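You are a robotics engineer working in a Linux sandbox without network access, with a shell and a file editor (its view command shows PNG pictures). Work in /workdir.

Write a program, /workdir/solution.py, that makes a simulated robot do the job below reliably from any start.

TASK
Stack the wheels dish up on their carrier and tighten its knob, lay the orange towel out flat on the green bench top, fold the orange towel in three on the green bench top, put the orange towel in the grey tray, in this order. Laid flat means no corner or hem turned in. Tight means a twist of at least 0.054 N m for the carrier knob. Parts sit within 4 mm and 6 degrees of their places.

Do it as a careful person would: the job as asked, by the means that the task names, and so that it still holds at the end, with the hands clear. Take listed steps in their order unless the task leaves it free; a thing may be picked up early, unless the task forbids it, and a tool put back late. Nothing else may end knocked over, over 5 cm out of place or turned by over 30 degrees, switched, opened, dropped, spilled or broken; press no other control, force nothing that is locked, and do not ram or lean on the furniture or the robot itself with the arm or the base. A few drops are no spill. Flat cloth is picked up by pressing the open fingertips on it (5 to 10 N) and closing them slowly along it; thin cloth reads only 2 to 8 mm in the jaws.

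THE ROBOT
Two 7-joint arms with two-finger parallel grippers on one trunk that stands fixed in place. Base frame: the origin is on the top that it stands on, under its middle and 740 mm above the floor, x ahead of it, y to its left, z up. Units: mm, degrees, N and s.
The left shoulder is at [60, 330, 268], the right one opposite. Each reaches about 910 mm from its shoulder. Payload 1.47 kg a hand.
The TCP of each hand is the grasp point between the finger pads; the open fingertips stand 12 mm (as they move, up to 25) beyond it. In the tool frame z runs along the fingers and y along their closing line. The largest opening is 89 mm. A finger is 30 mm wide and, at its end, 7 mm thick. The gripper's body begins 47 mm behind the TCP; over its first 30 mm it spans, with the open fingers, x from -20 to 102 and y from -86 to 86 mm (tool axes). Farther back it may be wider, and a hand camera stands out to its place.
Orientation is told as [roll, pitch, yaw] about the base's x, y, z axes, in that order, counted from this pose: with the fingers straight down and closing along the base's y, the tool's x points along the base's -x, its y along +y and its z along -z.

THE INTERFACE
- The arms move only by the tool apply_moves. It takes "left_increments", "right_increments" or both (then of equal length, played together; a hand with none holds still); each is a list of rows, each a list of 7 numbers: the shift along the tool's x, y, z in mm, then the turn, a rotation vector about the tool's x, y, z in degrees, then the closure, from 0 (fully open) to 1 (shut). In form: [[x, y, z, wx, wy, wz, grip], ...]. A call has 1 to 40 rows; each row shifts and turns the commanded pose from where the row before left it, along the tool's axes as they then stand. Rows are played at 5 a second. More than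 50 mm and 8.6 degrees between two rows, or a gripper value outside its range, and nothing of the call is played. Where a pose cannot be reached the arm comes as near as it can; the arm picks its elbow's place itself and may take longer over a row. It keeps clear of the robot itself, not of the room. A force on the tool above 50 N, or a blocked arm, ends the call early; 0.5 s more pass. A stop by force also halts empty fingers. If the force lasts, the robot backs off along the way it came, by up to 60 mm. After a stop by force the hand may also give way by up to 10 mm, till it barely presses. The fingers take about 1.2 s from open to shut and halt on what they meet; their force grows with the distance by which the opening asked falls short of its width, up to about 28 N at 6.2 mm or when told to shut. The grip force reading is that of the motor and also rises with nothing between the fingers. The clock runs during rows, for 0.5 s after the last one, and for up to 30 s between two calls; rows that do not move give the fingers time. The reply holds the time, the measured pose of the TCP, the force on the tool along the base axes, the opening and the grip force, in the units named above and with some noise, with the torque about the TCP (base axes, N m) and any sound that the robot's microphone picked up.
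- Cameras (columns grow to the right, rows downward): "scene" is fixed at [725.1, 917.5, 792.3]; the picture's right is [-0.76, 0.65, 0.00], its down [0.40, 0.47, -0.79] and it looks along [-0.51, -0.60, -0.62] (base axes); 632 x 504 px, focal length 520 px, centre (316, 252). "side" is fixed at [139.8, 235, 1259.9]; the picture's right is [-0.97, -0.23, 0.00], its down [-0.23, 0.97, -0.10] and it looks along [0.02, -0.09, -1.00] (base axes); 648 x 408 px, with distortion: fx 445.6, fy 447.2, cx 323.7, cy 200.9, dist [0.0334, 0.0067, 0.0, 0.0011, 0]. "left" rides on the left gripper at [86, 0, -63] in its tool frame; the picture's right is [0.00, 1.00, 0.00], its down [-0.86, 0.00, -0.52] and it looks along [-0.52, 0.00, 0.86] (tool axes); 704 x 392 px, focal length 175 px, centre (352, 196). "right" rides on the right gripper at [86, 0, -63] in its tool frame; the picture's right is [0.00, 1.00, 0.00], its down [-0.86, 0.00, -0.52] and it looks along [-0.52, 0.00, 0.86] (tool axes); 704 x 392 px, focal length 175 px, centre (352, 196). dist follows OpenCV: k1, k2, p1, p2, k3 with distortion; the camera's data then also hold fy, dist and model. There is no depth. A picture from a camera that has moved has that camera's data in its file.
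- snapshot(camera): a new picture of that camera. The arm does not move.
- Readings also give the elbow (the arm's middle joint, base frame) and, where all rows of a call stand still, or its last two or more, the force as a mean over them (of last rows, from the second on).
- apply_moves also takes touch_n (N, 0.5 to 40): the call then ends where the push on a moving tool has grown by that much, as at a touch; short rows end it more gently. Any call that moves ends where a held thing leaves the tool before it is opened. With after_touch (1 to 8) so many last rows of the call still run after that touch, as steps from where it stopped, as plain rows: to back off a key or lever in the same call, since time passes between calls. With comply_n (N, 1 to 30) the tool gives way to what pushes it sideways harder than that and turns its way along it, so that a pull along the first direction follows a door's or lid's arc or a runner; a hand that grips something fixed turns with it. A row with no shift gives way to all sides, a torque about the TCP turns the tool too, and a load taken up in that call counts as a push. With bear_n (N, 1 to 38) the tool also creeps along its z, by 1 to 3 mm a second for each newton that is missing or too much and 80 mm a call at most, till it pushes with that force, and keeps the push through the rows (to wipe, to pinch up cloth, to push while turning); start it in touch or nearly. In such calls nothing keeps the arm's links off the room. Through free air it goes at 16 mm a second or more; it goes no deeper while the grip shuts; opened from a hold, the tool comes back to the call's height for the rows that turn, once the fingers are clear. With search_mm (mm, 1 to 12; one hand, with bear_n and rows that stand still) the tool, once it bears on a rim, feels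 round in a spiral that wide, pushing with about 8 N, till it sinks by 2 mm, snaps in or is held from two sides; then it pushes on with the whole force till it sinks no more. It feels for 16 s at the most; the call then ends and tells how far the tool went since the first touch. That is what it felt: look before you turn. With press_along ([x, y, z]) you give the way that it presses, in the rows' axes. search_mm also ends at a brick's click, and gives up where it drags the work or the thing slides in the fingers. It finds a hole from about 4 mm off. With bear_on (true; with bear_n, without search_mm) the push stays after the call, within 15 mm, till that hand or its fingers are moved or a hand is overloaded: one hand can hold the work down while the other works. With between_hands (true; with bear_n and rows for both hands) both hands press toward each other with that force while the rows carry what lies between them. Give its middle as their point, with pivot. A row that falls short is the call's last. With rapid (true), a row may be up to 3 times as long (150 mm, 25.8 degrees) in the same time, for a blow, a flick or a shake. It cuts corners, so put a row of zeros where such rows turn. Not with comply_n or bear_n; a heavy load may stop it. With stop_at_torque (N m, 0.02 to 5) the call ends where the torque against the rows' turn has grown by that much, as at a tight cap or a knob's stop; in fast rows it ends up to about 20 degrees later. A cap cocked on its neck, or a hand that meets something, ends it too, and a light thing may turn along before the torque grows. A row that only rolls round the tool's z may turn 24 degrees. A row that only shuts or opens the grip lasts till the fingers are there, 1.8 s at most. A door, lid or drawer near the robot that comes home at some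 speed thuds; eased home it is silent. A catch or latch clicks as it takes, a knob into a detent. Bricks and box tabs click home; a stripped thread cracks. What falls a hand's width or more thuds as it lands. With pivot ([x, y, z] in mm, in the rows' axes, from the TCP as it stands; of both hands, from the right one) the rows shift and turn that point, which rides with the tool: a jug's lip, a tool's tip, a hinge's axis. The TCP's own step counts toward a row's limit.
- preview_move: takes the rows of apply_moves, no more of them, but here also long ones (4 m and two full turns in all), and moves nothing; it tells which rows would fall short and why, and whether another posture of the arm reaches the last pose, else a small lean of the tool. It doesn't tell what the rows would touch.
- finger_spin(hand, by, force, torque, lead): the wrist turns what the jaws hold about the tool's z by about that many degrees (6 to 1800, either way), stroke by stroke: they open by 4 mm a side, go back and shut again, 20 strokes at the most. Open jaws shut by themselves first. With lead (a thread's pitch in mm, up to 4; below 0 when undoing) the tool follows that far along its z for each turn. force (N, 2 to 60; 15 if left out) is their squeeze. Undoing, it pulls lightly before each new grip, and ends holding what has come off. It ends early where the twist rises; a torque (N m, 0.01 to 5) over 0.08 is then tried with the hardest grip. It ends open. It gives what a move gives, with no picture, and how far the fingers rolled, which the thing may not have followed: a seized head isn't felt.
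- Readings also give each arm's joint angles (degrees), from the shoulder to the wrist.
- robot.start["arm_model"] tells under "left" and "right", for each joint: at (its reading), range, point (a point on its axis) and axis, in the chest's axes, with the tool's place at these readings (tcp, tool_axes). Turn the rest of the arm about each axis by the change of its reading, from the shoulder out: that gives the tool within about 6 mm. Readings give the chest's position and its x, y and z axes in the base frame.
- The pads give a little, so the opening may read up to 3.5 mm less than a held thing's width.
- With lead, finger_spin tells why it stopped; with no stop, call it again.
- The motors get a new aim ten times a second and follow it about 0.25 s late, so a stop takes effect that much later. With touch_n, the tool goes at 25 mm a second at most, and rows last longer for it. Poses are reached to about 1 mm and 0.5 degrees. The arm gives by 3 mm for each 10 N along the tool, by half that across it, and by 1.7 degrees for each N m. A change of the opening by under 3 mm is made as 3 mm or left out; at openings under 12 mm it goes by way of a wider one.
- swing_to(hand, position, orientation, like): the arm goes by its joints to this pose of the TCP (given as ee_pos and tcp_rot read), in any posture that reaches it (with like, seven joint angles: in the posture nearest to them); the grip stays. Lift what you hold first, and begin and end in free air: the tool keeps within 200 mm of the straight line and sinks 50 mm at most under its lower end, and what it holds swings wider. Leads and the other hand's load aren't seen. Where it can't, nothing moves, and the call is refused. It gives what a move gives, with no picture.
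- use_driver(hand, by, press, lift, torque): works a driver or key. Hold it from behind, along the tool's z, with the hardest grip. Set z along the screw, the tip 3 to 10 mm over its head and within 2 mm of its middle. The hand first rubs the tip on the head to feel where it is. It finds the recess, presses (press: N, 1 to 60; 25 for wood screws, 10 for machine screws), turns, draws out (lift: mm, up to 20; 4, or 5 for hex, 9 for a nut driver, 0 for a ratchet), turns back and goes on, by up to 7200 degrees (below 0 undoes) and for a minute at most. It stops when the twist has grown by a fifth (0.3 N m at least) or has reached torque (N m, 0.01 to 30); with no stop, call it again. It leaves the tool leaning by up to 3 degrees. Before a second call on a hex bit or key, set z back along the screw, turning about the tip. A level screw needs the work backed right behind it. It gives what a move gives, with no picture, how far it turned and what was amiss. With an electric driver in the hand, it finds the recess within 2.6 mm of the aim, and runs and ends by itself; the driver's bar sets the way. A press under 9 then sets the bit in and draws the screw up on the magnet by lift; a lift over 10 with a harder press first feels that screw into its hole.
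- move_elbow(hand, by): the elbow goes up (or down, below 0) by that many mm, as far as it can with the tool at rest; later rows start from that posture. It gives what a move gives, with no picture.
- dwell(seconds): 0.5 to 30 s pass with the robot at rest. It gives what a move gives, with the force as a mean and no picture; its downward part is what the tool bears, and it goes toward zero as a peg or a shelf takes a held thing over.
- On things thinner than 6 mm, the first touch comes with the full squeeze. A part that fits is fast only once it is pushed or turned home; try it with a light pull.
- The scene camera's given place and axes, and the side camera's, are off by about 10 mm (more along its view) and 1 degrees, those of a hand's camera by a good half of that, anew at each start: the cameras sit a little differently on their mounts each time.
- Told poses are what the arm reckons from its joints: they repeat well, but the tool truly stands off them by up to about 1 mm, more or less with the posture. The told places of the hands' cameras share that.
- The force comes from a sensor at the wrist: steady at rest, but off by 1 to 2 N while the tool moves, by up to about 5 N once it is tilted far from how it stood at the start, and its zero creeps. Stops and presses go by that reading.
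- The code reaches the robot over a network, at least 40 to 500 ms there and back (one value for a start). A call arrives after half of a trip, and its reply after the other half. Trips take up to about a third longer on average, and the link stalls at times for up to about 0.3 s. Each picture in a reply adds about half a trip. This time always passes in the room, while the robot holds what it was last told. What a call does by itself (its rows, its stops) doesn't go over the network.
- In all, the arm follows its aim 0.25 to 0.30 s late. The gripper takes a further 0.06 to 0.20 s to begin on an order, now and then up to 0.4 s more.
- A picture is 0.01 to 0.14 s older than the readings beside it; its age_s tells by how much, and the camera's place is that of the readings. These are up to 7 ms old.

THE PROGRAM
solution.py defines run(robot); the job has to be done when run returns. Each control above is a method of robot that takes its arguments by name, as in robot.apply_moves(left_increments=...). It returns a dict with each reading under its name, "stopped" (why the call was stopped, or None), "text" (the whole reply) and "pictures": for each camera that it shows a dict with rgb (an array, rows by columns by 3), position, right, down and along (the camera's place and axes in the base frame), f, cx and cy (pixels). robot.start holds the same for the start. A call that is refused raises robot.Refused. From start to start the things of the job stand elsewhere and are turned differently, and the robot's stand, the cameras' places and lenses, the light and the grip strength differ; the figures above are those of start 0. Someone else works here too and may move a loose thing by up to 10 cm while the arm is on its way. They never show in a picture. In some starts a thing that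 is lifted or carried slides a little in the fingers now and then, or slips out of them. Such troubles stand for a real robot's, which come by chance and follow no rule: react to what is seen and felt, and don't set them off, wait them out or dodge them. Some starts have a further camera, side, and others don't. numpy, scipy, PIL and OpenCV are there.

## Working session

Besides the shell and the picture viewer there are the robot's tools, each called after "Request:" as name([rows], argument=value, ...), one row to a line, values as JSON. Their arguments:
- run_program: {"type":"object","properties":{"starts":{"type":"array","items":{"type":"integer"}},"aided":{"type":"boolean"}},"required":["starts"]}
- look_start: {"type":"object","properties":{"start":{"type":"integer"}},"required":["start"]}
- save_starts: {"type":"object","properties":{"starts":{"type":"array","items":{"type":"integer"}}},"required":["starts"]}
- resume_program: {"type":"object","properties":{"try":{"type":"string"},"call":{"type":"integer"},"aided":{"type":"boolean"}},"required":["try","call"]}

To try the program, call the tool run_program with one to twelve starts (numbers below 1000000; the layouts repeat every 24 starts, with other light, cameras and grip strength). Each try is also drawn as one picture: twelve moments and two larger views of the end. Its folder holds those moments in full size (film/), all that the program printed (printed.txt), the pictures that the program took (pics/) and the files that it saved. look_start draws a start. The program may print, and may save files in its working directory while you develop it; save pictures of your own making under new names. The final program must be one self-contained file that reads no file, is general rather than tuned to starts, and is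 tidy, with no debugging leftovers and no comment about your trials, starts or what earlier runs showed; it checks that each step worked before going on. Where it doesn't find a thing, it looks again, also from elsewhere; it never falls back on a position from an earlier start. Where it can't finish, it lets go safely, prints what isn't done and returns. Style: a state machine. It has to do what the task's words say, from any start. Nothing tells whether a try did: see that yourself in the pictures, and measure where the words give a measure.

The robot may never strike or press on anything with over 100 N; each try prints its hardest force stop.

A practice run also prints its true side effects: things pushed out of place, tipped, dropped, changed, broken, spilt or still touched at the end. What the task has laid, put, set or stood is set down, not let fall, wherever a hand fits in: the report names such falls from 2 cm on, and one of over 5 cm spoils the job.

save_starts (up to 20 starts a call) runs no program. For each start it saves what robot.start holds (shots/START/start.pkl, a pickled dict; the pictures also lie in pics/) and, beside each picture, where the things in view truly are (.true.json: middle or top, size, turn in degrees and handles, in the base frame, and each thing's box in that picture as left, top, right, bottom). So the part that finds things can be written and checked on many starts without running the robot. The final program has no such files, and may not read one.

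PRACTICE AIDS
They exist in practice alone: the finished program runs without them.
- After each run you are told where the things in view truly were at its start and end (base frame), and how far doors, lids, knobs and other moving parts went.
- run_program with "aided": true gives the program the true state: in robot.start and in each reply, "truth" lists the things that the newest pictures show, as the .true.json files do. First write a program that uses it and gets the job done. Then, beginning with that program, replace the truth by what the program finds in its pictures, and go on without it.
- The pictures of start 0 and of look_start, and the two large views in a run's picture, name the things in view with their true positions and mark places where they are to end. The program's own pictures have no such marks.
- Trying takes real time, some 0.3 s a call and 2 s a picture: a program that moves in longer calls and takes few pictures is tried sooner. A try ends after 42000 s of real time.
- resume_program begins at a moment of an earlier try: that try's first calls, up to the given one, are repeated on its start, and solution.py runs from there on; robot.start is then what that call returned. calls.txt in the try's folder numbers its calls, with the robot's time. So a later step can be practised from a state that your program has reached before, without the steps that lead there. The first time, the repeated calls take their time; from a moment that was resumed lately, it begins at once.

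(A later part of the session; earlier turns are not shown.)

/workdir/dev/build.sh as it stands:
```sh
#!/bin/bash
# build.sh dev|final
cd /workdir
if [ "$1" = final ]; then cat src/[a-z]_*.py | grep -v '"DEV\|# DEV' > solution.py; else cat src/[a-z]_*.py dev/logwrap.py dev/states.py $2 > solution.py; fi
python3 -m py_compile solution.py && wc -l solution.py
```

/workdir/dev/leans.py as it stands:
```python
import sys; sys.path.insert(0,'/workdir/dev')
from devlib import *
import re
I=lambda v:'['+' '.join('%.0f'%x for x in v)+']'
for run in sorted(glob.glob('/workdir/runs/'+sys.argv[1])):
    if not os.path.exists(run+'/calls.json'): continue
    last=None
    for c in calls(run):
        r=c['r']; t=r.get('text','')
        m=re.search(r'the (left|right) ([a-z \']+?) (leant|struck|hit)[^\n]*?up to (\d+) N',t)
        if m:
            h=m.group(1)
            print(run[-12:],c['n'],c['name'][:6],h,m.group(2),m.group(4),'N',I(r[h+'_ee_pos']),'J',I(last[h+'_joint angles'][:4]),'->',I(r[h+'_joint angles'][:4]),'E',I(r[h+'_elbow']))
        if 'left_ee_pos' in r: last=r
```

Request:
run_program(starts=[104,105,108,109,114,115,121,124,97,99,102,106], aided=true)

```text
start 104: the program ran to its end; ended at 902 s after 436 calls; force stops 0; side effects: none; picture: runs/023_start104/film.png
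truly, at the start (base frame, mm): wheel carrier middle [385.0, 269.0, 64.0], turned 102.0 degrees; dish wheel middle [173.0, 243.0, 13.0], turned -146.0 degrees; dish wheel middle [397.0, 411.0, 13.0], turned -78.0 degrees; dish wheel middle [203.0, 357.0, 13.0], turned 71.0 degrees; dish wheel middle [274.0, 103.0, 13.0], turned -97.0 degrees; carrier knob middle [153.0, 171.0, 9.0], turned -180.0 degrees; orange towel middle [339.0, -73.0, 14.0], its own corners [[258.0, -155.0, 4.0], [234.0, -62.0, 1.0], [480.0, -51.0, 1.0], [414.0, -189.0, 1.0]], 43% lying open; green bench top top [180.0, -20.0, 0.0], turned 90.0 degrees; grey tray top [332.0, -366.0, 4.0], turned 82.0 degrees; grey tray middle [332.0, -366.0, 13.0], turned 82.0 degrees
truly, at the end (base frame, mm): wheel carrier middle [463.0, 208.0, 64.0], turned 90.0 degrees; dish wheel middle [464.0, 208.0, 79.0], turned -156.0 degrees; dish wheel middle [463.0, 208.0, 27.0], turned -90.0 degrees; dish wheel middle [463.0, 208.0, 105.0], turned 61.0 degrees; dish wheel middle [463.0, 208.0, 53.0], turned -106.0 degrees; carrier knob middle [463.0, 208.0, 126.0], turned 67.0 degrees; orange towel middle [268.0, -404.0, 9.0], its own corners [[155.0, -337.0, 20.0], [396.0, -376.0, 17.0], [388.0, -464.0, 5.0], [156.0, -405.0, 5.0]], 36% lying open; green bench top top [180.0, -20.0, 0.0], turned 90.0 degrees; grey tray top [284.0, -383.0, 4.0], turned 84.0 degrees; grey tray middle [284.0, -383.0, 13.0], turned 84.0 degrees

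start 105: the program ran to its end; ended at 594 s after 272 calls; force stops 0; side effects: none; picture: runs/023_start105/film.png
truly, at the start (base frame, mm): wheel carrier middle [344.0, 340.0, 64.0], turned -38.0 degrees; dish wheel middle [314.0, 104.0, 13.0], turned -18.0 degrees; dish wheel middle [501.0, 162.0, 13.0], turned -23.0 degrees; dish wheel middle [461.0, 73.0, 13.0], turned 79.0 degrees; dish wheel middle [215.0, 207.0, 13.0], turned 64.0 degrees; carrier knob middle [248.0, 19.0, 9.0], turned 81.0 degrees; orange towel middle [301.0, -174.0, 16.0], its own corners [[257.0, -247.0, 1.0], [229.0, -150.0, 1.0], [427.0, -162.0, 1.0], [375.0, -291.0, 1.0]], 37% lying open; green bench top top [180.0, -120.0, 0.0], turned 90.0 degrees; grey tray top [303.0, -460.0, 4.0], turned 77.0 degrees
truly, at the end (base frame, mm): wheel carrier middle [343.0, 340.0, 64.0], turned -51.0 degrees; dish wheel middle [343.0, 340.0, 79.0], turned -30.0 degrees; dish wheel middle [343.0, 341.0, 53.0], turned -39.0 degrees; dish wheel middle [343.0, 340.0, 105.0], turned 66.0 degrees; dish wheel middle [343.0, 340.0, 27.0], turned 62.0 degrees; carrier knob middle [343.0, 340.0, 126.0], turned -49.0 degrees; orange towel middle [295.0, -469.0, 9.0], its own corners [[410.0, -542.0, 11.0], [200.0, -503.0, 9.0], [172.0, -403.0, 7.0], [426.0, -427.0, 5.0]], 34% lying open; green bench top top [180.0, -120.0, 0.0], turned 90.0 degrees; grey tray top [303.0, -460.0, 4.0], turned 77.0 degrees; grey tray middle [303.0, -460.0, 13.0], turned 77.0 degrees

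start 108: the program ran to its end; ended at 734 s after 424 calls; force stops 0; side effects: none; picture: runs/023_start108/film.png
truly, at the start (base frame, mm): wheel carrier middle [103.0, -188.0, 64.0], turned 147.0 degrees; dish wheel middle [487.0, 12.0, 13.0], turned 143.0 degrees; dish wheel middle [351.0, 277.0, 13.0], turned 60.0 degrees; dish wheel middle [467.0, 114.0, 13.0], turned 1.0 degrees; dish wheel middle [203.0, 97.0, 13.0], turned -126.0 degrees; carrier knob middle [321.0, -97.0, 9.0], turned -14.0 degrees; orange towel middle [350.0, -281.0, 14.0], its own corners [[249.0, -380.0, 1.0], [257.0, -306.0, 1.0], [497.0, -196.0, 1.0], [455.0, -385.0, 1.0]], 43% lying open; green bench top top [180.0, -220.0, 0.0], turned 90.0 degrees; grey tray top [204.0, -606.0, 4.0], turned 105.0 degrees; grey tray middle [204.0, -606.0, 13.0], turned 105.0 degrees
truly, at the end (base frame, mm): wheel carrier middle [103.0, -188.0, 64.0], turned 148.0 degrees; dish wheel middle [103.0, -188.0, 53.0], turned -179.0 degrees; dish wheel middle [105.0, -186.0, 111.0], turned 40.0 degrees; dish wheel middle [103.0, -188.0, 79.0], turned 10.0 degrees; dish wheel middle [103.0, -187.0, 27.0], turned 22.0 degrees; carrier knob middle [321.0, -97.0, 9.0], turned -14.0 degrees; orange towel middle [350.0, -281.0, 14.0], its own corners [[249.0, -380.0, 1.0], [257.0, -306.0, 1.0], [497.0, -196.0, 1.0], [455.0, -385.0, 1.0]], 43% lying open; green bench top top [180.0, -220.0, 0.0], turned 90.0 degrees; grey tray top [204.0, -606.0, 4.0], turned 105.0 degrees; grey tray middle [204.0, -606.0, 13.0], turned 105.0 degrees

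start 109: the program ran to its end; ended at 683 s after 295 calls; force stops 0; side effects: none; picture: runs/023_start109/film.png
truly, at the start (base frame, mm): wheel carrier middle [464.0, 24.0, 64.0], turned -158.0 degrees; dish wheel middle [441.0, 208.0, 13.0], turned -109.0 degrees; dish wheel middle [149.0, 162.0, 13.0], turned 136.0 degrees; dish wheel middle [165.0, -70.0, 13.0], turned -64.0 degrees; dish wheel middle [280.0, 218.0, 13.0], turned -10.0 degrees; carrier knob middle [306.0, 1.0, 9.0], turned -109.0 degrees; orange towel middle [285.0, -279.0, 18.0], its own corners [[206.0, -377.0, 1.0], [206.0, -268.0, 1.0], [430.0, -231.0, 2.0], [366.0, -371.0, 2.0]], 34% lying open; green bench top top [180.0, -220.0, 0.0], turned 90.0 degrees; grey tray top [334.0, -504.0, 4.0], turned 79.0 degrees; grey tray middle [334.0, -504.0, 13.0], turned 79.0 degrees
truly, at the end (base frame, mm): wheel carrier middle [464.0, 24.0, 64.0], turned -166.0 degrees; dish wheel middle [464.0, 23.0, 27.0], turned -117.0 degrees; dish wheel middle [464.0, 23.0, 105.0], turned 128.0 degrees; dish wheel middle [464.0, 23.0, 79.0], turned -72.0 degrees; dish wheel middle [464.0, 23.0, 53.0], turned -19.0 degrees; carrier knob middle [464.0, 24.0, 126.0], turned 163.0 degrees; orange towel middle [321.0, -500.0, 9.0], its own corners [[421.0, -597.0, 12.0], [193.0, -509.0, 19.0], [232.0, -403.0, 5.0], [454.0, -516.0, 5.0]], 33% lying open; green bench top top [180.0, -220.0, 0.0], turned 90.0 degrees; grey tray top [334.0, -504.0, 4.0], turned 79.0 degrees; grey tray middle [334.0, -504.0, 13.0], turned 79.0 degrees

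start 114: the program ran to its end; ended at 928 s after 408 calls; force stops 0; side effects: none; picture: runs/023_start114/film.png
truly, at the start (base frame, mm): wheel carrier middle [250.0, 306.0, 64.0], turned 151.0 degrees; dish wheel middle [448.0, 383.0, 13.0], turned 97.0 degrees; dish wheel middle [445.0, 555.0, 13.0], turned 169.0 degrees; dish wheel middle [417.0, 466.0, 13.0], turned -106.0 degrees; dish wheel middle [151.0, 604.0, 13.0], turned -32.0 degrees; carrier knob middle [154.0, 419.0, 9.0], turned -125.0 degrees; orange towel middle [357.0, 130.0, 13.0], its own corners [[251.0, 24.0, 1.0], [254.0, 136.0, 1.0], [518.0, 213.0, 1.0], [425.0, 101.0, 26.0]], 42% lying open; green bench top top [180.0, 180.0, 0.0], turned 90.0 degrees; grey tray top [265.0, -128.0, 4.0], turned 94.0 degrees; grey tray middle [265.0, -128.0, 13.0], turned 94.0 degrees
truly, at the end (base frame, mm): wheel carrier middle [250.0, 306.0, 64.0], turned 142.0 degrees; dish wheel middle [249.0, 306.0, 27.0], turned 97.0 degrees; dish wheel middle [250.0, 305.0, 79.0], turned -136.0 degrees; dish wheel middle [250.0, 306.0, 53.0], turned -135.0 degrees; dish wheel middle [250.0, 305.0, 105.0], turned -70.0 degrees; carrier knob middle [250.0, 306.0, 126.0], turned -38.0 degrees; orange towel middle [279.0, 127.0, 4.0], its own corners [[132.0, 218.0, 2.0], [165.0, -6.0, 1.0], [467.0, 49.0, 6.0], [399.0, 204.0, 11.0]], 88% lying open; green bench top top [180.0, 180.0, 0.0], turned 90.0 degrees; grey tray top [265.0, -128.0, 4.0], turned 94.0 degrees

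start 115: the program ran to its end; ended at 747 s after 328 calls; force stops 0; side effects: none; picture: runs/023_start115/film.png
truly, at the start (base frame, mm): wheel carrier middle [271.0, 59.0, 64.0], turned 132.0 degrees; dish wheel middle [511.0, 117.0, 13.0], turned 156.0 degrees; dish wheel middle [313.0, 324.0, 13.0], turned 135.0 degrees; dish wheel middle [115.0, 223.0, 13.0], turned 29.0 degrees; dish wheel middle [400.0, 27.0, 13.0], turned 126.0 degrees; carrier knob middle [215.0, 162.0, 9.0], turned -162.0 degrees; orange towel middle [361.0, -149.0, 16.0], its own corners [[301.0, -225.0, 1.0], [275.0, -125.0, 1.0], [490.0, -141.0, 2.0], [407.0, -275.0, 1.0]], 40% lying open; green bench top top [180.0, -120.0, 0.0], turned 90.0 degrees; grey tray top [245.0, -521.0, 4.0], turned 95.0 degrees; grey tray middle [245.0, -521.0, 13.0], turned 95.0 degrees
truly, at the end (base frame, mm): wheel carrier middle [272.0, 58.0, 64.0], turned 121.0 degrees; dish wheel middle [272.0, 58.0, 53.0], turned 151.0 degrees; dish wheel middle [272.0, 58.0, 79.0], turned 124.0 degrees; dish wheel middle [272.0, 58.0, 105.0], turned 20.0 degrees; dish wheel middle [271.0, 57.0, 27.0], turned 90.0 degrees; carrier knob middle [272.0, 58.0, 126.0], turned 66.0 degrees; orange towel middle [261.0, -525.0, 8.0], its own corners [[153.0, -440.0, 5.0], [400.0, -488.0, 8.0], [382.0, -590.0, 5.0], [129.0, -576.0, 7.0]], 37% lying open; green bench top top [180.0, -120.0, 0.0], turned 90.0 degrees; grey tray top [271.0, -527.0, 4.0], turned 95.0 degrees; grey tray middle [271.0, -527.0, 13.0], turned 95.0 degrees

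start 121: the program ran to its end; ended at 911 s after 389 calls; force stops 0; side effects: none; picture: runs/023_start121/film.png
truly, at the start (base frame, mm): wheel carrier middle [231.0, -99.0, 64.0], turned -47.0 degrees; dish wheel middle [333.0, 155.0, 13.0], turned 85.0 degrees; dish wheel middle [434.0, 123.0, 13.0], turned -82.0 degrees; dish wheel middle [215.0, 229.0, 13.0], turned -97.0 degrees; dish wheel middle [295.0, 25.0, 13.0], turned 66.0 degrees; carrier knob middle [103.0, 29.0, 9.0], turned -46.0 degrees; orange towel middle [263.0, -284.0, 16.0], its own corners [[250.0, -377.0, 1.0], [193.0, -308.0, 1.0], [409.0, -216.0, 1.0], [299.0, -373.0, 1.0]], 32% lying open; green bench top top [180.0, -220.0, 0.0], turned 90.0 degrees; grey tray top [206.0, -526.0, 4.0], turned 98.0 degrees; grey tray middle [206.0, -526.0, 13.0], turned 98.0 degrees
truly, at the end (base frame, mm): wheel carrier middle [232.0, -97.0, 64.0], turned -61.0 degrees; dish wheel middle [232.0, -97.0, 53.0], turned 71.0 degrees; dish wheel middle [232.0, -97.0, 79.0], turned -93.0 degrees; dish wheel middle [232.0, -97.0, 105.0], turned -111.0 degrees; dish wheel middle [231.0, -97.0, 27.0], turned 52.0 degrees; carrier knob middle [232.0, -97.0, 126.0], turned 43.0 degrees; orange towel middle [241.0, 162.0, 6.0], its own corners [[66.0, 98.0, 30.0], [240.0, -42.0, 12.0], [349.0, 220.0, 7.0], [245.0, 337.0, 1.0]], 80% lying open; green bench top top [180.0, -220.0, 0.0], turned 90.0 degrees; grey tray top [206.0, -526.0, 4.0], turned 98.0 degrees; grey tray middle [206.0, -526.0, 13.0], turned 98.0 degrees

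start 124: the program ran to its end; ended at 916 s after 423 calls; force stops 1, the hardest at 50 N; side effects: none; picture: runs/023_start124/film.png
truly, at the start (base frame, mm): wheel carrier middle [255.0, -54.0, 64.0], turned 163.0 degrees; dish wheel middle [375.0, -88.0, 13.0], turned 176.0 degrees; dish wheel middle [414.0, 238.0, 13.0], turned 67.0 degrees; dish wheel middle [114.0, -20.0, 13.0], turned 115.0 degrees; dish wheel middle [382.0, 45.0, 13.0], turned 124.0 degrees; carrier knob middle [497.0, 39.0, 9.0], turned 114.0 degrees; orange towel middle [309.0, -283.0, 18.0], its own corners [[263.0, -345.0, 1.0], [210.0, -261.0, 1.0], [409.0, -270.0, 1.0], [319.0, -315.0, 6.0]], 30% lying open; green bench top top [180.0, -220.0, 0.0], turned 90.0 degrees; grey tray top [194.0, -545.0, 4.0], turned 95.0 degrees; grey tray middle [194.0, -545.0, 13.0], turned 95.0 degrees
truly, at the end (base frame, mm): wheel carrier middle [255.0, -52.0, 64.0], turned 145.0 degrees; dish wheel middle [255.0, -52.0, 27.0], turned 145.0 degrees; dish wheel middle [255.0, -52.0, 105.0], turned 47.0 degrees; dish wheel middle [255.0, -52.0, 53.0], turned 85.0 degrees; dish wheel middle [255.0, -53.0, 79.0], turned 89.0 degrees; carrier knob middle [255.0, -52.0, 126.0], turned -115.0 degrees; orange towel middle [306.0, 142.0, 1.0], its own corners [[86.0, 152.0, 1.0], [248.0, 330.0, 1.0], [524.0, 134.0, 1.0], [362.0, -68.0, 1.0]], 100% lying open; green bench top top [180.0, -220.0, 0.0], turned 90.0 degrees; grey tray top [194.0, -545.0, 4.0], turned 95.0 degrees; grey tray middle [194.0, -545.0, 13.0], turned 95.0 degrees

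start 97: the program ran to its end; ended at 703 s after 302 calls; force stops 0; side effects: none; picture: runs/023_start97/film.png
truly, at the start (base frame, mm): wheel carrier middle [231.0, -99.0, 64.0], turned -47.0 degrees; dish wheel middle [333.0, 155.0, 13.0], turned 85.0 degrees; dish wheel middle [434.0, 123.0, 13.0], turned -82.0 degrees; dish wheel middle [215.0, 229.0, 13.0], turned -97.0 degrees; dish wheel middle [295.0, 25.0, 13.0], turned 66.0 degrees; carrier knob middle [103.0, 29.0, 9.0], turned -46.0 degrees; orange towel middle [263.0, -284.0, 16.0], its own corners [[250.0, -377.0, 1.0], [193.0, -308.0, 1.0], [409.0, -216.0, 1.0], [299.0, -373.0, 1.0]], 32% lying open; green bench top top [180.0, -220.0, 0.0], turned 90.0 degrees; grey tray top [206.0, -526.0, 4.0], turned 98.0 degrees; grey tray middle [206.0, -526.0, 13.0], turned 98.0 degrees
truly, at the end (base frame, mm): wheel carrier middle [231.0, -98.0, 64.0], turned -63.0 degrees; dish wheel middle [231.0, -97.0, 53.0], turned 69.0 degrees; dish wheel middle [231.0, -98.0, 79.0], turned -98.0 degrees; dish wheel middle [231.0, -97.0, 105.0], turned -113.0 degrees; dish wheel middle [231.0, -98.0, 27.0], turned 49.0 degrees; carrier knob middle [231.0, -98.0, 126.0], turned 35.0 degrees; orange towel middle [211.0, -507.0, 9.0], its own corners [[78.0, -469.0, 8.0], [329.0, -442.0, 5.0], [331.0, -548.0, 14.0], [91.0, -571.0, 5.0]], 34% lying open; green bench top top [180.0, -220.0, 0.0], turned 90.0 degrees; grey tray top [215.0, -523.0, 4.0], turned 98.0 degrees; grey tray middle [215.0, -523.0, 13.0], turned 98.0 degrees

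start 99: the program ran to its end; ended at 911 s after 378 calls; force stops 0; side effects: none; picture: runs/023_start99/film.png
truly, at the start (base frame, mm): wheel carrier middle [136.0, 75.0, 64.0], turned 125.0 degrees; dish wheel middle [290.0, -54.0, 13.0], turned -165.0 degrees; dish wheel middle [440.0, 162.0, 13.0], turned 128.0 degrees; dish wheel middle [336.0, 91.0, 13.0], turned -127.0 degrees; dish wheel middle [218.0, 235.0, 13.0], turned -35.0 degrees; carrier knob middle [103.0, -84.0, 9.0], turned 60.0 degrees; orange towel middle [332.0, -292.0, 14.0], its own corners [[269.0, -350.0, 1.0], [234.0, -283.0, 1.0], [490.0, -277.0, 3.0], [382.0, -424.0, 1.0]], 42% lying open; green bench top top [180.0, -220.0, 0.0], turned 90.0 degrees; grey tray top [286.0, -557.0, 4.0], turned 69.0 degrees; grey tray middle [286.0, -557.0, 13.0], turned 69.0 degrees
truly, at the end (base frame, mm): wheel carrier middle [135.0, 76.0, 64.0], turned 101.0 degrees; dish wheel middle [135.0, 77.0, 79.0], turned -173.0 degrees; dish wheel middle [135.0, 77.0, 105.0], turned 112.0 degrees; dish wheel middle [135.0, 77.0, 53.0], turned -151.0 degrees; dish wheel middle [135.0, 77.0, 27.0], turned -44.0 degrees; carrier knob middle [135.0, 76.0, 126.0], turned -157.0 degrees; orange towel middle [353.0, 56.0, 4.0], its own corners [[208.0, -106.0, 7.0], [399.0, -58.0, 1.0], [503.0, 215.0, 4.0], [261.0, 237.0, 13.0]], 89% lying open; green bench top top [180.0, -220.0, 0.0], turned 90.0 degrees; grey tray top [286.0, -557.0, 4.0], turned 69.0 degrees; grey tray middle [286.0, -557.0, 13.0], turned 69.0 degrees

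start 102: the program ran to its end; ended at 514 s after 259 calls; force stops 0; side effects: none; picture: runs/023_start102/film.png
truly, at the start (base frame, mm): wheel carrier middle [316.0, -64.0, 64.0], turned 119.0 degrees; dish wheel middle [203.0, -95.0, 13.0], turned -18.0 degrees; dish wheel middle [483.0, 16.0, 13.0], turned -170.0 degrees; dish wheel middle [454.0, 152.0, 13.0], turned 39.0 degrees; dish wheel middle [293.0, 79.0, 13.0], turned 39.0 degrees; carrier knob middle [249.0, 165.0, 9.0], turned -73.0 degrees; orange towel middle [316.0, -301.0, 17.0], its own corners [[248.0, -391.0, 1.0], [211.0, -280.0, 1.0], [451.0, -271.0, 3.0], [395.0, -421.0, 1.0]], 40% lying open; green bench top top [180.0, -220.0, 0.0], turned 90.0 degrees; grey tray top [223.0, -555.0, 4.0], turned 104.0 degrees; grey tray middle [223.0, -555.0, 13.0], turned 104.0 degrees
truly, at the end (base frame, mm): wheel carrier middle [314.0, -63.0, 64.0], turned 100.0 degrees; dish wheel middle [314.0, -63.0, 27.0], turned -38.0 degrees; dish wheel middle [314.0, -63.0, 79.0], turned 170.0 degrees; dish wheel middle [314.0, -63.0, 105.0], turned 19.0 degrees; dish wheel middle [315.0, -63.0, 53.0], turned 19.0 degrees; carrier knob middle [314.0, -63.0, 126.0], turned 136.0 degrees; orange towel middle [213.0, -558.0, 8.0], its own corners [[85.0, -547.0, 17.0], [288.0, -454.0, 8.0], [356.0, -561.0, 5.0], [122.0, -649.0, 5.0]], 35% lying open; green bench top top [180.0, -220.0, 0.0], turned 90.0 degrees; grey tray top [210.0, -566.0, 4.0], turned 104.0 degrees; grey tray middle [210.0, -566.0, 13.0], turned 104.0 degrees

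start 106: the program ran to its end; ended at 498 s after 249 calls; force stops 0; side effects: none; picture: runs/023_start106/film.png
truly, at the start (base frame, mm): wheel carrier middle [314.0, -74.0, 64.0], turned 18.0 degrees; dish wheel middle [460.0, -14.0, 13.0], turned -151.0 degrees; dish wheel middle [161.0, 174.0, 13.0], turned -10.0 degrees; dish wheel middle [311.0, 78.0, 13.0], turned -50.0 degrees; dish wheel middle [83.0, 80.0, 13.0], turned 122.0 degrees; carrier knob middle [406.0, 182.0, 9.0], turned -40.0 degrees; orange towel middle [340.0, -302.0, 17.0], its own corners [[316.0, -372.0, 1.0], [247.0, -277.0, 1.0], [495.0, -272.0, 1.0], [403.0, -429.0, 14.0]], 36% lying open; green bench top top [180.0, -220.0, 0.0], turned 90.0 degrees; grey tray top [308.0, -615.0, 4.0], turned 111.0 degrees; grey tray middle [308.0, -615.0, 13.0], turned 111.0 degrees
truly, at the end (base frame, mm): wheel carrier middle [314.0, -75.0, 64.0], turned -7.0 degrees; dish wheel middle [314.0, -75.0, 53.0], turned 178.0 degrees; dish wheel middle [314.0, -76.0, 79.0], turned -35.0 degrees; dish wheel middle [314.0, -75.0, 27.0], turned -74.0 degrees; dish wheel middle [314.0, -76.0, 105.0], turned 97.0 degrees; carrier knob middle [314.0, -75.0, 126.0], turned 22.0 degrees; orange towel middle [299.0, -626.0, 9.0], its own corners [[173.0, -622.0, 12.0], [376.0, -528.0, 16.0], [432.0, -596.0, 5.0], [217.0, -725.0, 5.0]], 34% lying open; green bench top top [180.0, -220.0, 0.0], turned 90.0 degrees; grey tray top [296.0, -625.0, 4.0], turned 112.0 degrees; grey tray middle [296.0, -625.0, 13.0], turned 112.0 degrees
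```

```bash
cd /workdir; python3 dev/tale.py 023 104 108 114 121 124 99 2>&1 | cut -c1-900; python3 dev/leans.py '023*'
```

```text
104 @289.0 43 |#147 s174 82 |#170 s203 93 (29) d10 |#188 s227 96 (13) d25 96 (9) d45 98 (5) d40 97 (6) d45 98 (7) |#279 s224 96 (8) d45 98 (1) d45 99 (-2) FOLD#337 33 261x119 SC#350 w12.4 31 260x118 SC#363 w7.2 w7.2 STOW#372 257x139 35 35 258x138 SC#381 w5.9 w5.9 STOW#392 255x133 33 33 254x133 SC#403 w4.3 tray-moved 34 257x131 SC#415 w7.6 w5.9 STOW#425 tray-moved 262x134 35 {The job is done.}
108 {CHECK_CARRIER: no loose wheel is in view} {CHECK_CARRIER: no loose wheel is in view} {CHECK_CARRIER: no loose wheel is in view} {CHECK_CARRIER: no loose wheel is in view} {CHECK_CARRIER: no loose wheel is in view} {CHECK_CARRIER: no loose wheel is in view} {CHECK_CARRIER: no loose wheel is in view} {CHECK_CARRIER: no loose wheel is in view} {CHECK_CARRIER: no loose wheel is in view} {CHECK_CARRIER: no loose wheel is in view} {PICK_PART: the wheel is out of reach} {CHECK_CARRIER: no loose wheel is in view} {CHECK_CARRIER: no loose wheel is in view} {CHECK_CARRIER: no loose wheel is in view} {CHECK_CARRIER: no loose wheel is in view} {CHECK_CARRIER: no loose wheel is in view} {CHECK_CARRIER: no loose wheel is in view} {CHECK_CARRIER: no loose wheel is in view} {CHECK_CARRIER: no loose wheel is in view} {PICK_PART: the wheel is out of reach} {CHECK_CARRIER: no loose wheel is in view} {
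114 @338.5 tray-moved 42 |#189 s228 tray-moved 77 |#218 {LIFT_TOWEL: the towel slipped out} s0 41 |#238 {LIFT_TOWEL: an arm fell short} 40 |#254 one s0 44 |#268 s179 36 |#287 s191 33 |#314 one s0 35 |#325 s294 45 |#340 one s0 42 |#352 s132 65 |#368 s128 82 |#388 s223 {Not done: lay the towel out flat, fold the towel in three, put the tow}
121 @290.4 31 |#151 s228 81 |#175 s209 83 |#188 miss 81 |#201 s225 96 (6) d35 97 (4) d35 97 (1) FOLD#256 33 261x118 SC#266 w10.4 32 259x119 SC#283 w7.1 w6.9 STOW#291 {STOW_TOWEL: there is no room for the elbow} STOW#301 {STOW_TOWEL: there is no room for the elbow} STOW#302 {STOW_TOWEL: there is no room for the elbow} STOW#303 {STOW_TOWEL: there is no room for the elbow} 15 157x113 |#323 one s0 31 |#351 s257 42 |#367 s244 80 {Not done: lay the towel out flat, fold the towel in three, put the tow}
124 @238.7 31 |#138 s173 65 |#161 s222 55 |#176 s226 58 |#192 one s0 40 |#203 s216 84 |#217 s240 75 |#230 s207 88 (51) d45 93 (18) d15 96 (11) d15 96 (9) d25 94 (9) |#325 s225 92 (25) d25 97 (9) d20 98 (8) d25 98 (8) d25 95 (9) {Not done: lay the towel out flat, fold the towel in three, put the tow}
99 @246.4 42 |#145 s187 81 |#161 s210 85 (23) d45 86 (21) |#193 {LIFT_TOWEL: the towel slipped out} s0 39 |#206 {LIFT_TOWEL: the towel slipped out} s0 36 |#219 one s0 33 |#233 s135 {LAY_TOWEL: an arm fell short} 22 |#259 s152 29 |#277 one s0 38 |#288 {LIFT_TOWEL: stopped in row 4 (left hand): the held thing left the tool} s0 49 |#301 s352 51 |#331 s210 {CHECK_TOWEL: an arm fell short} 85 (64) d45 89 (79) {Not done: lay the towel out flat, fold the towel in three, put the tow}
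```

```bash
cd /workdir; cat src/d_wheels.py
```

```text
# ------------------------------------------------------------------------- the wheels and knob

class State(Enum):
    SURVEY = auto()
    CHECK_CARRIER = auto()
    PICK_PART = auto()
    TURN_OVER = auto()
    SET_ASIDE = auto()
    BRING_OVER_ROD = auto()
    THREAD_WHEEL = auto()
    START_KNOB = auto()
    TIGHTEN_KNOB = auto()
    CHECK_TOWEL = auto()
    LIFT_TOWEL = auto()
    LAY_TOWEL = auto()
    SMOOTH_TOWEL = auto()
    FOLD_TOWEL = auto()
    SCOOP_TOWEL = auto()
    STOW_TOWEL = auto()
    CHECK_TRAY = auto()
    FREE_HANDS = auto()
    DONE = auto()


# A kind of part: its size, where its middle lies in the jaws, and how wide they open round it.
Part = namedtuple("Part", "name radius height offset opening mask")
WHEEL = Part("wheel", WHEEL_RADIUS, WHEEL_HEIGHT, (-1.0, 0.0, 18.5), OPEN, View.hub_mask)
KNOB = Part("knob", KNOB_RADIUS, KNOB_HEIGHT, (0.0, 0.0, 20.0), 62.0, View.knob_mask)
Grasp = namedtuple("Grasp", "part hand tilt")

ROD_CLEARING_TILT = 22.0  # lets the rod pass the palm while the lower two wheels go down
ANY_TILT = (0.0, 11.0, -12.0, ROD_CLEARING_TILT, -25.0, 32.0)
KNOB_TORQUE = 0.08
KNOB_GRIP_LEVEL = STACK_TOP + 32.0  # keeps the fingertips off the top wheel
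THREAD_TURNS = 6.3
TURNING_TILTS = np.linspace(-52.0, 33.0, 5)

# A loose part that is not upright: by how many quarter turns, and the bearing of its axis if that is known.
Toppled = namedtuple("Toppled", "part place quarters axis", defaults=(None,))


def grasp_offset(grasp):
    """Where the part's middle lies in the tool frame; a steep grasp keeps the fingertips off the bench."""
    part, slant = grasp.part, math.radians(abs(grasp.tilt))
    deepest = (part.height / 2 - 2.5 - 15.0 * math.sin(slant)) / math.cos(slant)
    return part.offset[:2] + (max(part.offset[2], tip_length(2 * part.radius) - deepest),)


def grasp_pose(grasp, place, bottom, heading):
    """The pose(s) that hold the part level over the place, with its underside at the given height."""
    middle = at_height(place, bottom + grasp.part.height / 2)
    return pose_holding(middle, grasp_offset(grasp), heading, compass(heading) * grasp.tilt)


def quarter_turn(part, place, heading, is_lying):
    """The poses that tip a part a quarter turn about the closing line, held by the corners of the fingertips."""
    flat, slant = part.height / 2, math.radians(-TURNING_TILTS[0])
    before, after = (part.radius, flat) if is_lying else (flat, part.radius)
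    to_corner = min((before - 2.5 - 3.5 * math.cos(slant)) / math.sin(slant), 15.0)
    offset = (to_corner - 15.0, 0.0, tip_length(2 * part.radius) - 3.5)
    heights = (before, *[part.radius + 12.0] * 3, after + 6.0)
    return np.stack([pose_holding(at_height(place, z), offset, heading, compass(heading) * tilt)
                     for z, tilt in zip(heights, TURNING_TILTS)])


def attempt_key(grasp, place):
    return (grasp, *np.round(place / 40.0))


class CarrierWork:
    """The states that stack the wheels and screw the knob down."""

    def __init__(self, cell):
        self.cell, self.arms = cell, cell.arms
        self.grasp = self.picked_at = self.toppled = None
        self.attempts = Counter()  # of each grasp at each place, since the last part went on
        self.knob_is_on = self.knob_is_tight = False

    # Planning.

    def best_heading(self, grasp, place, bottoms):
        """(room, heading) for holding the part over the place at each of the heights."""
        headings = azimuth(grasp.hand, place) + HEADINGS
        present = self.arms.aim[grasp.hand][3]
        headings[np.abs(headings - present).argmin()] = np.clip(present, headings[0], headings[-1])
        poses = np.stack([grasp_pose(grasp, place, bottom, headings) for bottom in bottoms])
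        blocks = self.cell.blocks(but=place)
        room = Body(grasp.hand, poses, grasp.part.opening).room(blocks).min(0)
        score = np.minimum(room, 24.0) - 0.02 * np.abs(headings - present)
        if self.cell.towel is not None:
            heap = Block(self.cell.towel, 140.0, 60.0)
            score += 0.1 * np.minimum(heap.distance(point_on(poses[0], CAMERA)) - 30.0, 0.0)
        return room[score.argmax()], headings[score.argmax()]

    def pick_heading(self, grasp, place):
        return self.best_heading(grasp, place, (0.0, 50.0))

    def rod_heading(self, grasp):
        seat = FOOT_HEIGHT + self.cell.stacked * WHEEL_HEIGHT
        return self.best_heading(grasp, self.cell.carrier, (seat, ROD_TOP + 20.0))

    def plan_turn(self, toppled):
        """(room, hand, heading) for turning a part over where it lies; the wrist swings best across the arm."""
        options = []
        for hand in HANDS:
            headings = azimuth(hand, toppled.place) + HEADINGS
            poses = np.concatenate([quarter_turn(toppled.part, toppled.place, headings, is_lying) for is_lying in (False, True)])
            room = Body(hand, poses, toppled.part.opening).room(self.cell.blocks(but=toppled.place)).min(0)
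            room -= np.maximum(60.0 - np.abs(HEADINGS), 0.0)
            if toppled.axis is not None:
                room -= np.maximum(np.abs(wrap(headings - toppled.axis, 180.0)) - 15.0, 0.0)
            if self.cell.towel is not None:
                room = np.minimum(room, length(point_on(poses[-1], CAMERA)[:, :2] - self.cell.towel) - 120.0)
            score = np.minimum(room, 6.0) - 0.1 * np.abs(np.abs(HEADINGS) - 105.0)
            score -= 0.02 * abs(length(toppled.place - SHOULDER[hand][:2]) - 450.0)
            options.append((score.max(), room[score.argmax()], hand, headings[score.argmax()]))
        return max(options)[1:]

    def tilts_for_rod(self):
        if self.cell.stacked == WHEEL_COUNT:
            return (0.0,)
        return (ROD_CLEARING_TILT,) if self.cell.stacked < 2 else ANY_TILT[:-1]

    def choose_spot(self):
        """A free spot where the held part can be set down, and taken up again for the rod."""
        cell, part = self.cell, self.grasp.part
        onward = max((Grasp(part, hand, tilt) for hand in HANDS for tilt in self.tilts_for_rod()),
                     key=lambda grasp: self.rod_heading(grasp)[0])
        spots = level_grid((130.0, -260.0), (471.0, 521.0), 20.0, 0.0).reshape(-1, 3)[:, :2]
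        free = cell.clearance(spots)
        if cell.towel is not None:
            free = np.minimum(free, length(spots - cell.towel) - 140.0)
        reach = np.maximum(*[np.abs(length(spots - SHOULDER[grasp.hand][:2]) - 450.0) for grasp in (self.grasp, onward)])
        merit = np.minimum(free, 85.0) - 0.03 * length(spots - MID_BENCH) - 0.5 * np.maximum(reach - 190.0, 0.0)

        def room(spot):
            turning = self.plan_turn(self.toppled._replace(place=spot, axis=None))[0] + 5.0 if self.toppled else math.inf
            return min(self.pick_heading(self.grasp, spot)[0], self.pick_heading(onward, spot)[0], turning, 10.0)

        return max(spots[np.argsort(-merit)[:15]], key=room)

    def choose_grasp(self):
        """(grasp, place, whether the part can go to the rod in that grasp)."""
        part, places = (KNOB, [self.cell.knob]) if self.cell.stacked == WHEEL_COUNT else (WHEEL, self.cell.wheels)
        grasps = [Grasp(part, hand, tilt) for hand in HANDS for tilt in ANY_TILT]
        at_rod = {grasp: self.rod_heading(grasp)[0] for grasp in grasps if grasp.tilt in self.tilts_for_rod()}
        enough = min(max(at_rod.values()) - 1.0, 6.0)
        options = []
        for grasp in grasps:
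            for place in places:
                room = self.pick_heading(grasp, place)[0]
                direct = at_rod.get(grasp, -math.inf) >= enough and room >= 4.0
                score = (100.0 * direct + min(room, at_rod[grasp] if direct else room, 20.0) - 0.1 * abs(grasp.tilt)
                         - 0.01 * length(place - self.cell.carrier) - 0.005 * length(place - self.arms.aim[grasp.hand][:2])
                         - 60.0 * max(self.attempts[attempt_key(grasp, place)] - 1, 0))
                options += [(score, grasp, place, direct)] * int(room > -12.0)
        if not options:
            raise Setback(f"the {part.name} is out of reach")
        return max(options, key=lambda option: option[0])[1:]

    # Sensing.

    def holds_part(self):
        grasp = self.grasp
        least = grasp and (grasp.part.height if self.toppled else 2 * grasp.part.radius)
        return bool(grasp) and self.arms.holds(grasp.hand) and least - 5.0 < self.arms.width(grasp.hand) < 2 * grasp.part.radius + 5.0

    def place_in_jaws(self, view):
        """The pixel in the middle of the held part's coloured face."""
        face = point_on(self.arms.pose(self.grasp.hand), np.add(grasp_offset(self.grasp), (0, 0, -10)))
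        return patch_middle(self.grasp.part.mask(view), view.project(face))

    def underside(self):
        return point_on(self.arms.pose(self.grasp.hand), grasp_offset(self.grasp))[2] - self.grasp.part.height / 2

    def lower_to(self, bottom, step, force):
        hand = self.grasp.hand
        drop = self.underside() - bottom + self.arms.aim[hand][2] - self.arms.pose(hand)[2]
        return self.arms.move(hand, raised(self.arms.aim[hand], -drop), step=step, touch_n=force)

    def find_rod(self):
        """Dab the knob down at places round the aim until the rod's tip goes into its bore."""
        hand, tip_level = self.grasp.hand, ROD_TOP
        over, near, far = self.arms.aim[hand], compass(np.arange(0.0, 720.0, 144.0)), compass(np.arange(30.0, 360.0, 45.0))
        for offset in [(0.0, 0.0), *(1.3 * near), *(2.4 * far), (0.0, 0.0)]:
            self.arms.move(hand, shifted(over, offset))
            if not self.lower_to(ROD_TOP - 9.0, 1.5, 5.0) or not self.holds_part():
                return False
            print("DEV knob", self.underside().round(1))
            if self.underside() < tip_level - 2.5:
                return True
            tip_level = np.clip(self.underside(), tip_level, ROD_TOP + 2.0)
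        return False

    def let_go(self, rise):
        hand, opening = self.grasp.hand, min(2 * self.grasp.part.radius + 22.0, OPEN)
        self.arms.move(hand, self.arms.aim[hand], raised(self.arms.aim[hand], rise), opening=opening, step=25.0)

    # States.

    def check_carrier(self):
        cell = self.cell
        view = cell.look_down_on([cell.carrier], 205.0, hands=[self.grasp.hand] if self.grasp else HANDS)
        if not cell.see_carrier(view):
            raise Setback("the carrier is not where it was")
        self.knob_is_on = any(ring_share(view, view.knob_mask(), cell.carrier, 10.0, STACK_TOP + KNOB_HEIGHT + rise) > 0.7
                              for rise in (0.0, 8.0)) and cell.stacked == WHEEL_COUNT
        if self.knob_is_on:
            return State.CHECK_TOWEL if self.knob_is_tight else State.TIGHTEN_KNOB
        cell.stacked, self.knob_is_tight = count_stack(view, cell.carrier), False
        if cell.stacked < WHEEL_COUNT and not cell.wheels:
            raise Setback("no loose wheel is in view")
        if cell.stacked == WHEEL_COUNT and cell.knob is None:
            raise Setback("the knob is not in view")
        return State.PICK_PART

    def pick_part(self):
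        cell, arms = self.cell, self.arms
        grasp, place, direct = self.choose_grasp()
        part, hand = grasp.part, grasp.hand
        heading = self.pick_heading(grasp, place)[1]
        self.attempts[attempt_key(grasp, place)] += 1
        cell.go({hand: grasp_pose(grasp, place, 42.0, heading)}, opening=part.opening)
        seen, quarters = (cell.see_wheel if part is WHEEL else cell.see_knob)(hand, place)
        if length(seen - place) > 9.0:
            return State.PICK_PART
        axis = self.toppled.axis if self.toppled and quarters == 1 else None
        self.toppled = Toppled(part, seen, quarters, axis) if quarters else None
        if self.toppled and (part is WHEEL or grasp.tilt == 0.0) and self.plan_turn(self.toppled)[0] > 0.0:
            return State.TURN_OVER
        self.grasp, pose = grasp, grasp_pose(grasp, seen, 0.0, heading)
        arms.settle(hand, raised(pose, 24.0))
        if arms.move(hand, raised(arms.aim[hand], -24.0), step=5.0, touch_n=4.0):
            arms.move(hand, raised(pose, 42.0))
            return State.PICK_PART
        arms.grip(hand, 0.0)
        if not self.holds_part():
            self.let_go(42.0)
            return State.PICK_PART
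        self.picked_at = self.place_in_jaws(cell.look(hand))
        cell.forget(seen)
        arms.move(hand, raised(pose, 50.0), step=20.0)
        return State.BRING_OVER_ROD if direct and not self.toppled else State.SET_ASIDE

    def turn_over(self):
        """Tip a toppled part on by quarter turns, setting it down between the open jaws after each."""
        arms, (part, place, quarters, _) = self.arms, self.toppled
        _, hand, heading = self.plan_turn(self.toppled)
        self.grasp, self.toppled = Grasp(part, hand, 0.0), None
        turns = [quarter_turn(part, place, heading, is_lying) for is_lying in (False, True)[-quarters:]]
        print("DEV turn", hand, round(heading - azimuth(hand, place)), quarters, place.round())
        self.cell.go({hand: raised(turns[0][0], 45.0)}, opening=part.opening)
        self.attempts.clear()
        for poses in turns:
            arms.settle(hand, raised(poses[0], 30.0 if poses is turns[0] else 8.0))
            arms.move(hand, raised(arms.aim[hand], poses[0][2] - arms.pose(hand)[2]), step=4.0, touch_n=4.0)
            arms.grip(hand, 0.0)
            print("DEV turn width", arms.width(hand))
            if not self.holds_part():
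                self.toppled = Toppled(part, place, 1, heading + 90.0)
                break
            if arms.move(hand, raised(poses[0], 12.0), *poses[1:], step=10.0, turn=6.0):
                break
            arms.move(hand, raised(poses[-1], -9.0), step=1.5, touch_n=3.0)
            arms.move(hand, arms.aim[hand], raised(poses[2], -6.0), opening=2 * part.radius + 14.0)
        arms.move(hand, arms.aim[hand], raised(arms.aim[hand], 50.0), opening=part.opening, step=25.0)
        return State.CHECK_CARRIER

    def set_aside(self):
        """Set the part down, to take it up anew."""
        if not self.holds_part():
            raise Setback(f"the {self.grasp.part.name} slipped out")
        cell, grasp, spot = self.cell, self.grasp, self.choose_spot()
        cell.go({grasp.hand: grasp_pose(grasp, spot, 45.0, self.pick_heading(grasp, spot)[1])}, load=grasp.part.radius)
        self.lower_to(12.0, 5.0, 6.0)
        self.lower_to(-8.0, 2.0, 3.0)
        self.let_go(60.0)
        if grasp.part is WHEEL:
            cell.wheels.append(spot)
        else:
            cell.knob = spot
        self.toppled = None
        return State.CHECK_CARRIER

    def bring_over_rod(self):
        if not self.holds_part():
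            raise Setback(f"the {self.grasp.part.name} slipped out")
        cell, grasp = self.cell, self.grasp
        expected, heading = cell.carrier, self.rod_heading(grasp)[1]
        cell.go({grasp.hand: grasp_pose(grasp, expected, ROD_TOP + 24.0, heading)}, load=grasp.part.radius)
        view = cell.look(grasp.hand)
        slid = length(self.place_in_jaws(view) - self.picked_at)
        print("DEV slid", slid, self.picked_at)
        if slid > 3.0 + 0.5 * len(self.attempts) ** 1.5 or not cell.see_carrier(view):
            return State.SET_ASIDE
        if length(cell.carrier - expected) > 9.0:
            return State.BRING_OVER_ROD
        self.arms.settle(grasp.hand, grasp_pose(grasp, cell.carrier, ROD_TOP + 5.0, heading))
        return State.THREAD_WHEEL if grasp.part is WHEEL else State.START_KNOB

    def thread_wheel(self):
        """Lower the wheel down the rod; feel for the way where it catches, and push only with the rod in its bore."""
        arms, hand = self.arms, self.grasp.hand
        seat = FOOT_HEIGHT + self.cell.stacked * WHEEL_HEIGHT
        over_rod, in_bore = arms.aim[hand][2] + 19.0, ROD_TOP - 10.0
        if self.lower_to(max(ROD_TOP - 24.0, seat + 6.0), 3.0, 4.0) and self.holds_part():
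            down = -axes_of(arms.aim[hand])[2]
            arms.move(hand, *[arms.aim[hand]] * 5, bear_n=8.0, search_mm=5.0, press_along=down.tolist())
        for force in (10.0, 14.0, 18.0, 22.0):
            if self.holds_part() and seat + 7.0 < self.underside() < in_bore:
                self.lower_to(seat + 4.0, 5.0, force)
        if self.holds_part() and seat + 1.0 < self.underside() < in_bore:
            self.lower_to(seat - 2.0, 1.5, 4.0)
        if not self.holds_part():
            self.let_go(over_rod - arms.aim[hand][2])
            raise Setback("the wheel slipped out")
        print("DEV seat", round(self.underside() - seat, 1))
        if not seat - 3.5 < self.underside() < seat + 12.0:  # it has caught on the rod, or turned in the jaws
            arms.move(hand, raised(arms.aim[hand], over_rod - arms.aim[hand][2]), step=10.0)
            return State.SET_ASIDE
        self.let_go(over_rod - arms.aim[hand][2])
        self.attempts.clear()
        return State.CHECK_CARRIER

    def start_knob(self):
        """Set the knob on the rod and run it most of the way down, in long strokes of the wrist."""
        arms, hand = self.arms, self.grasp.hand
        last, first = self.stroke_range(hand, arms.aim[hand])
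        self.roll_to(first, arms.aim[hand][2])
        if not self.find_rod():
            arms.move(hand, raised(arms.aim[hand], 32.0))
            return State.SET_ASIDE
        to_turn = 360.0 * (THREAD_TURNS - 0.5)
        while True:
            stroke = min(first - last, to_turn)
            to_turn -= stroke
            stopped = self.roll_to(first - stroke, arms.aim[hand][2] - THREAD_PITCH * stroke / 360.0,
                                   stop_at_torque=2.0 * KNOB_TORQUE)
            arms.grip(hand, 2 * KNOB_RADIUS + 15.0)
            if stopped or min(stroke, to_turn) < 45.0:
                return State.TIGHTEN_KNOB
            self.roll_to(first, max(arms.aim[hand][2], KNOB_GRIP_LEVEL))
            arms.grip(hand, 0.0)
            if not self.holds_part():
                self.let_go(40.0)
                raise Setback("the knob came off the rod")

    def tighten_knob(self):
        cell, arms = self.cell, self.arms
        self.grasp = self.grasp if self.grasp and self.grasp.part is KNOB else max(
            (Grasp(KNOB, hand, 0.0) for hand in HANDS), key=lambda grasp: self.rod_heading(grasp)[0])
        hand = self.grasp.hand
        if length(arms.aim[hand][:2] - cell.carrier) > 4.0 or self.underside() > ROD_TOP + 10.0:
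            over = grasp_pose(self.grasp, cell.carrier, ROD_TOP + 30.0, self.rod_heading(self.grasp)[1])
            cell.go({hand: over}, opening=KNOB.opening)
            arms.settle(hand, over)
            self.lower_to(STACK_TOP + 3.0, 5.0, 4.0)
        self.roll_to(np.mean(self.stroke_range(hand, arms.aim[hand])), KNOB_GRIP_LEVEL)
        reply = cell.robot.finger_spin(hand=hand, by=900, force=15, torque=KNOB_TORQUE, lead=THREAD_PITCH)
        arms.take_over(reply, hand)
        self.knob_is_tight = "twist" in (reply["stopped"] or "")
        self.let_go(40.0)
        return State.CHECK_CARRIER

    def stroke_range(self, hand, pose):
        """The least and greatest heading to which the upright hand can roll freely at this pose."""
        turns = np.arange(-360.0, 361.0, 6.0)
        poses = np.tile(pose, (len(turns), 1))
        poses[:, 3] += turns
        room = Body(hand, poses, 2 * KNOB_RADIUS + 15.0).room(self.cell.blocks(but=self.cell.carrier))
        barred = turns[room < min(room[len(turns) // 2] - 10.0, 8.0)]
        return pose[3] + barred[barred < 0].max() + 6.0, pose[3] + barred[barred > 0].min() - 6.0

    def roll_to(self, heading, z, **options):
        pose = self.arms.aim[self.grasp.hand].copy()
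        pose[2:4] = z, heading
        return self.arms.move(self.grasp.hand, pose, turn=23.0, rapid=True, **options)
```

```bash
cd /workdir; grep -n "DEV" runs/023_start108/printed.txt | sed -n 1,45p | cut -c1-150; python3 dev/rs.py 023_start108 | head -c 1500
```

```text
SURVEY#0 CHECK_CARRIER#25 PICK_PART#28 BRING_OVER_ROD#35 THREAD_WHEEL#39 CHECK_CARRIER#43 PICK_PART#45 BRING_OVER_ROD#52 THREAD_WHEEL#56 CHECK_CARRIER#60 PICK_PART#62 BRING_OVER_ROD#69 THREAD_WHEEL#72 CHECK_CARRIER#76 PICK_PART#78 BRING_OVER_ROD#85 THREAD_WHEEL#88 CHECK_CARRIER#92 FREE_HANDS#94 SURVEY#97 CHECK_CARRIER#107 FREE_HANDS#110 SURVEY#113 CHECK_CARRIER#120 FREE_HANDS#124 SURVEY#127 CHECK_CARRIER#135 FREE_HANDS#139 SURVEY#142 CHECK_CARRIER#156 FREE_HANDS#159 SURVEY#162 CHECK_CARRIER#169 FREE_HANDS#173 SURVEY#176 CHECK_CARRIER#184 FREE_HANDS#190 SURVEY#193 CHECK_CARRIER#207 FREE_HANDS#210 SURVEY#213 CHECK_CARRIER#220 FREE_HANDS#224 SURVEY#227 CHECK_CARRIER#235 FREE_HANDS#239 SURVEY#242 CHECK_CARRIER#254 PICK_PART#259 FREE_HANDS#259 SURVEY#262 CHECK_CARRIER#269 FREE_HANDS#273 SURVEY#276 CHECK_CARRIER#284 FREE_HANDS#288 SURVEY#291 CHECK_CARRIER#303 FREE_HANDS#306 SURVEY#309 CHECK_CARRIER#316 FREE_HANDS#320 SURVEY#323 CHECK_CARRIER#331 FREE_HANDS#335 SURVEY#338 CHECK_CARRIER#350 FREE_HANDS#353 SURVEY#356 CHECK_CARRIER#363 FREE_HANDS#367 SURVEY#370 CHECK_CARRIER#381 FREE_HANDS#385 SURVEY#388 CHECK_CARRIER#403 PICK_PART#406 FREE_HANDS#406 SURVEY#409 CHECK_CARRIER#416
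```

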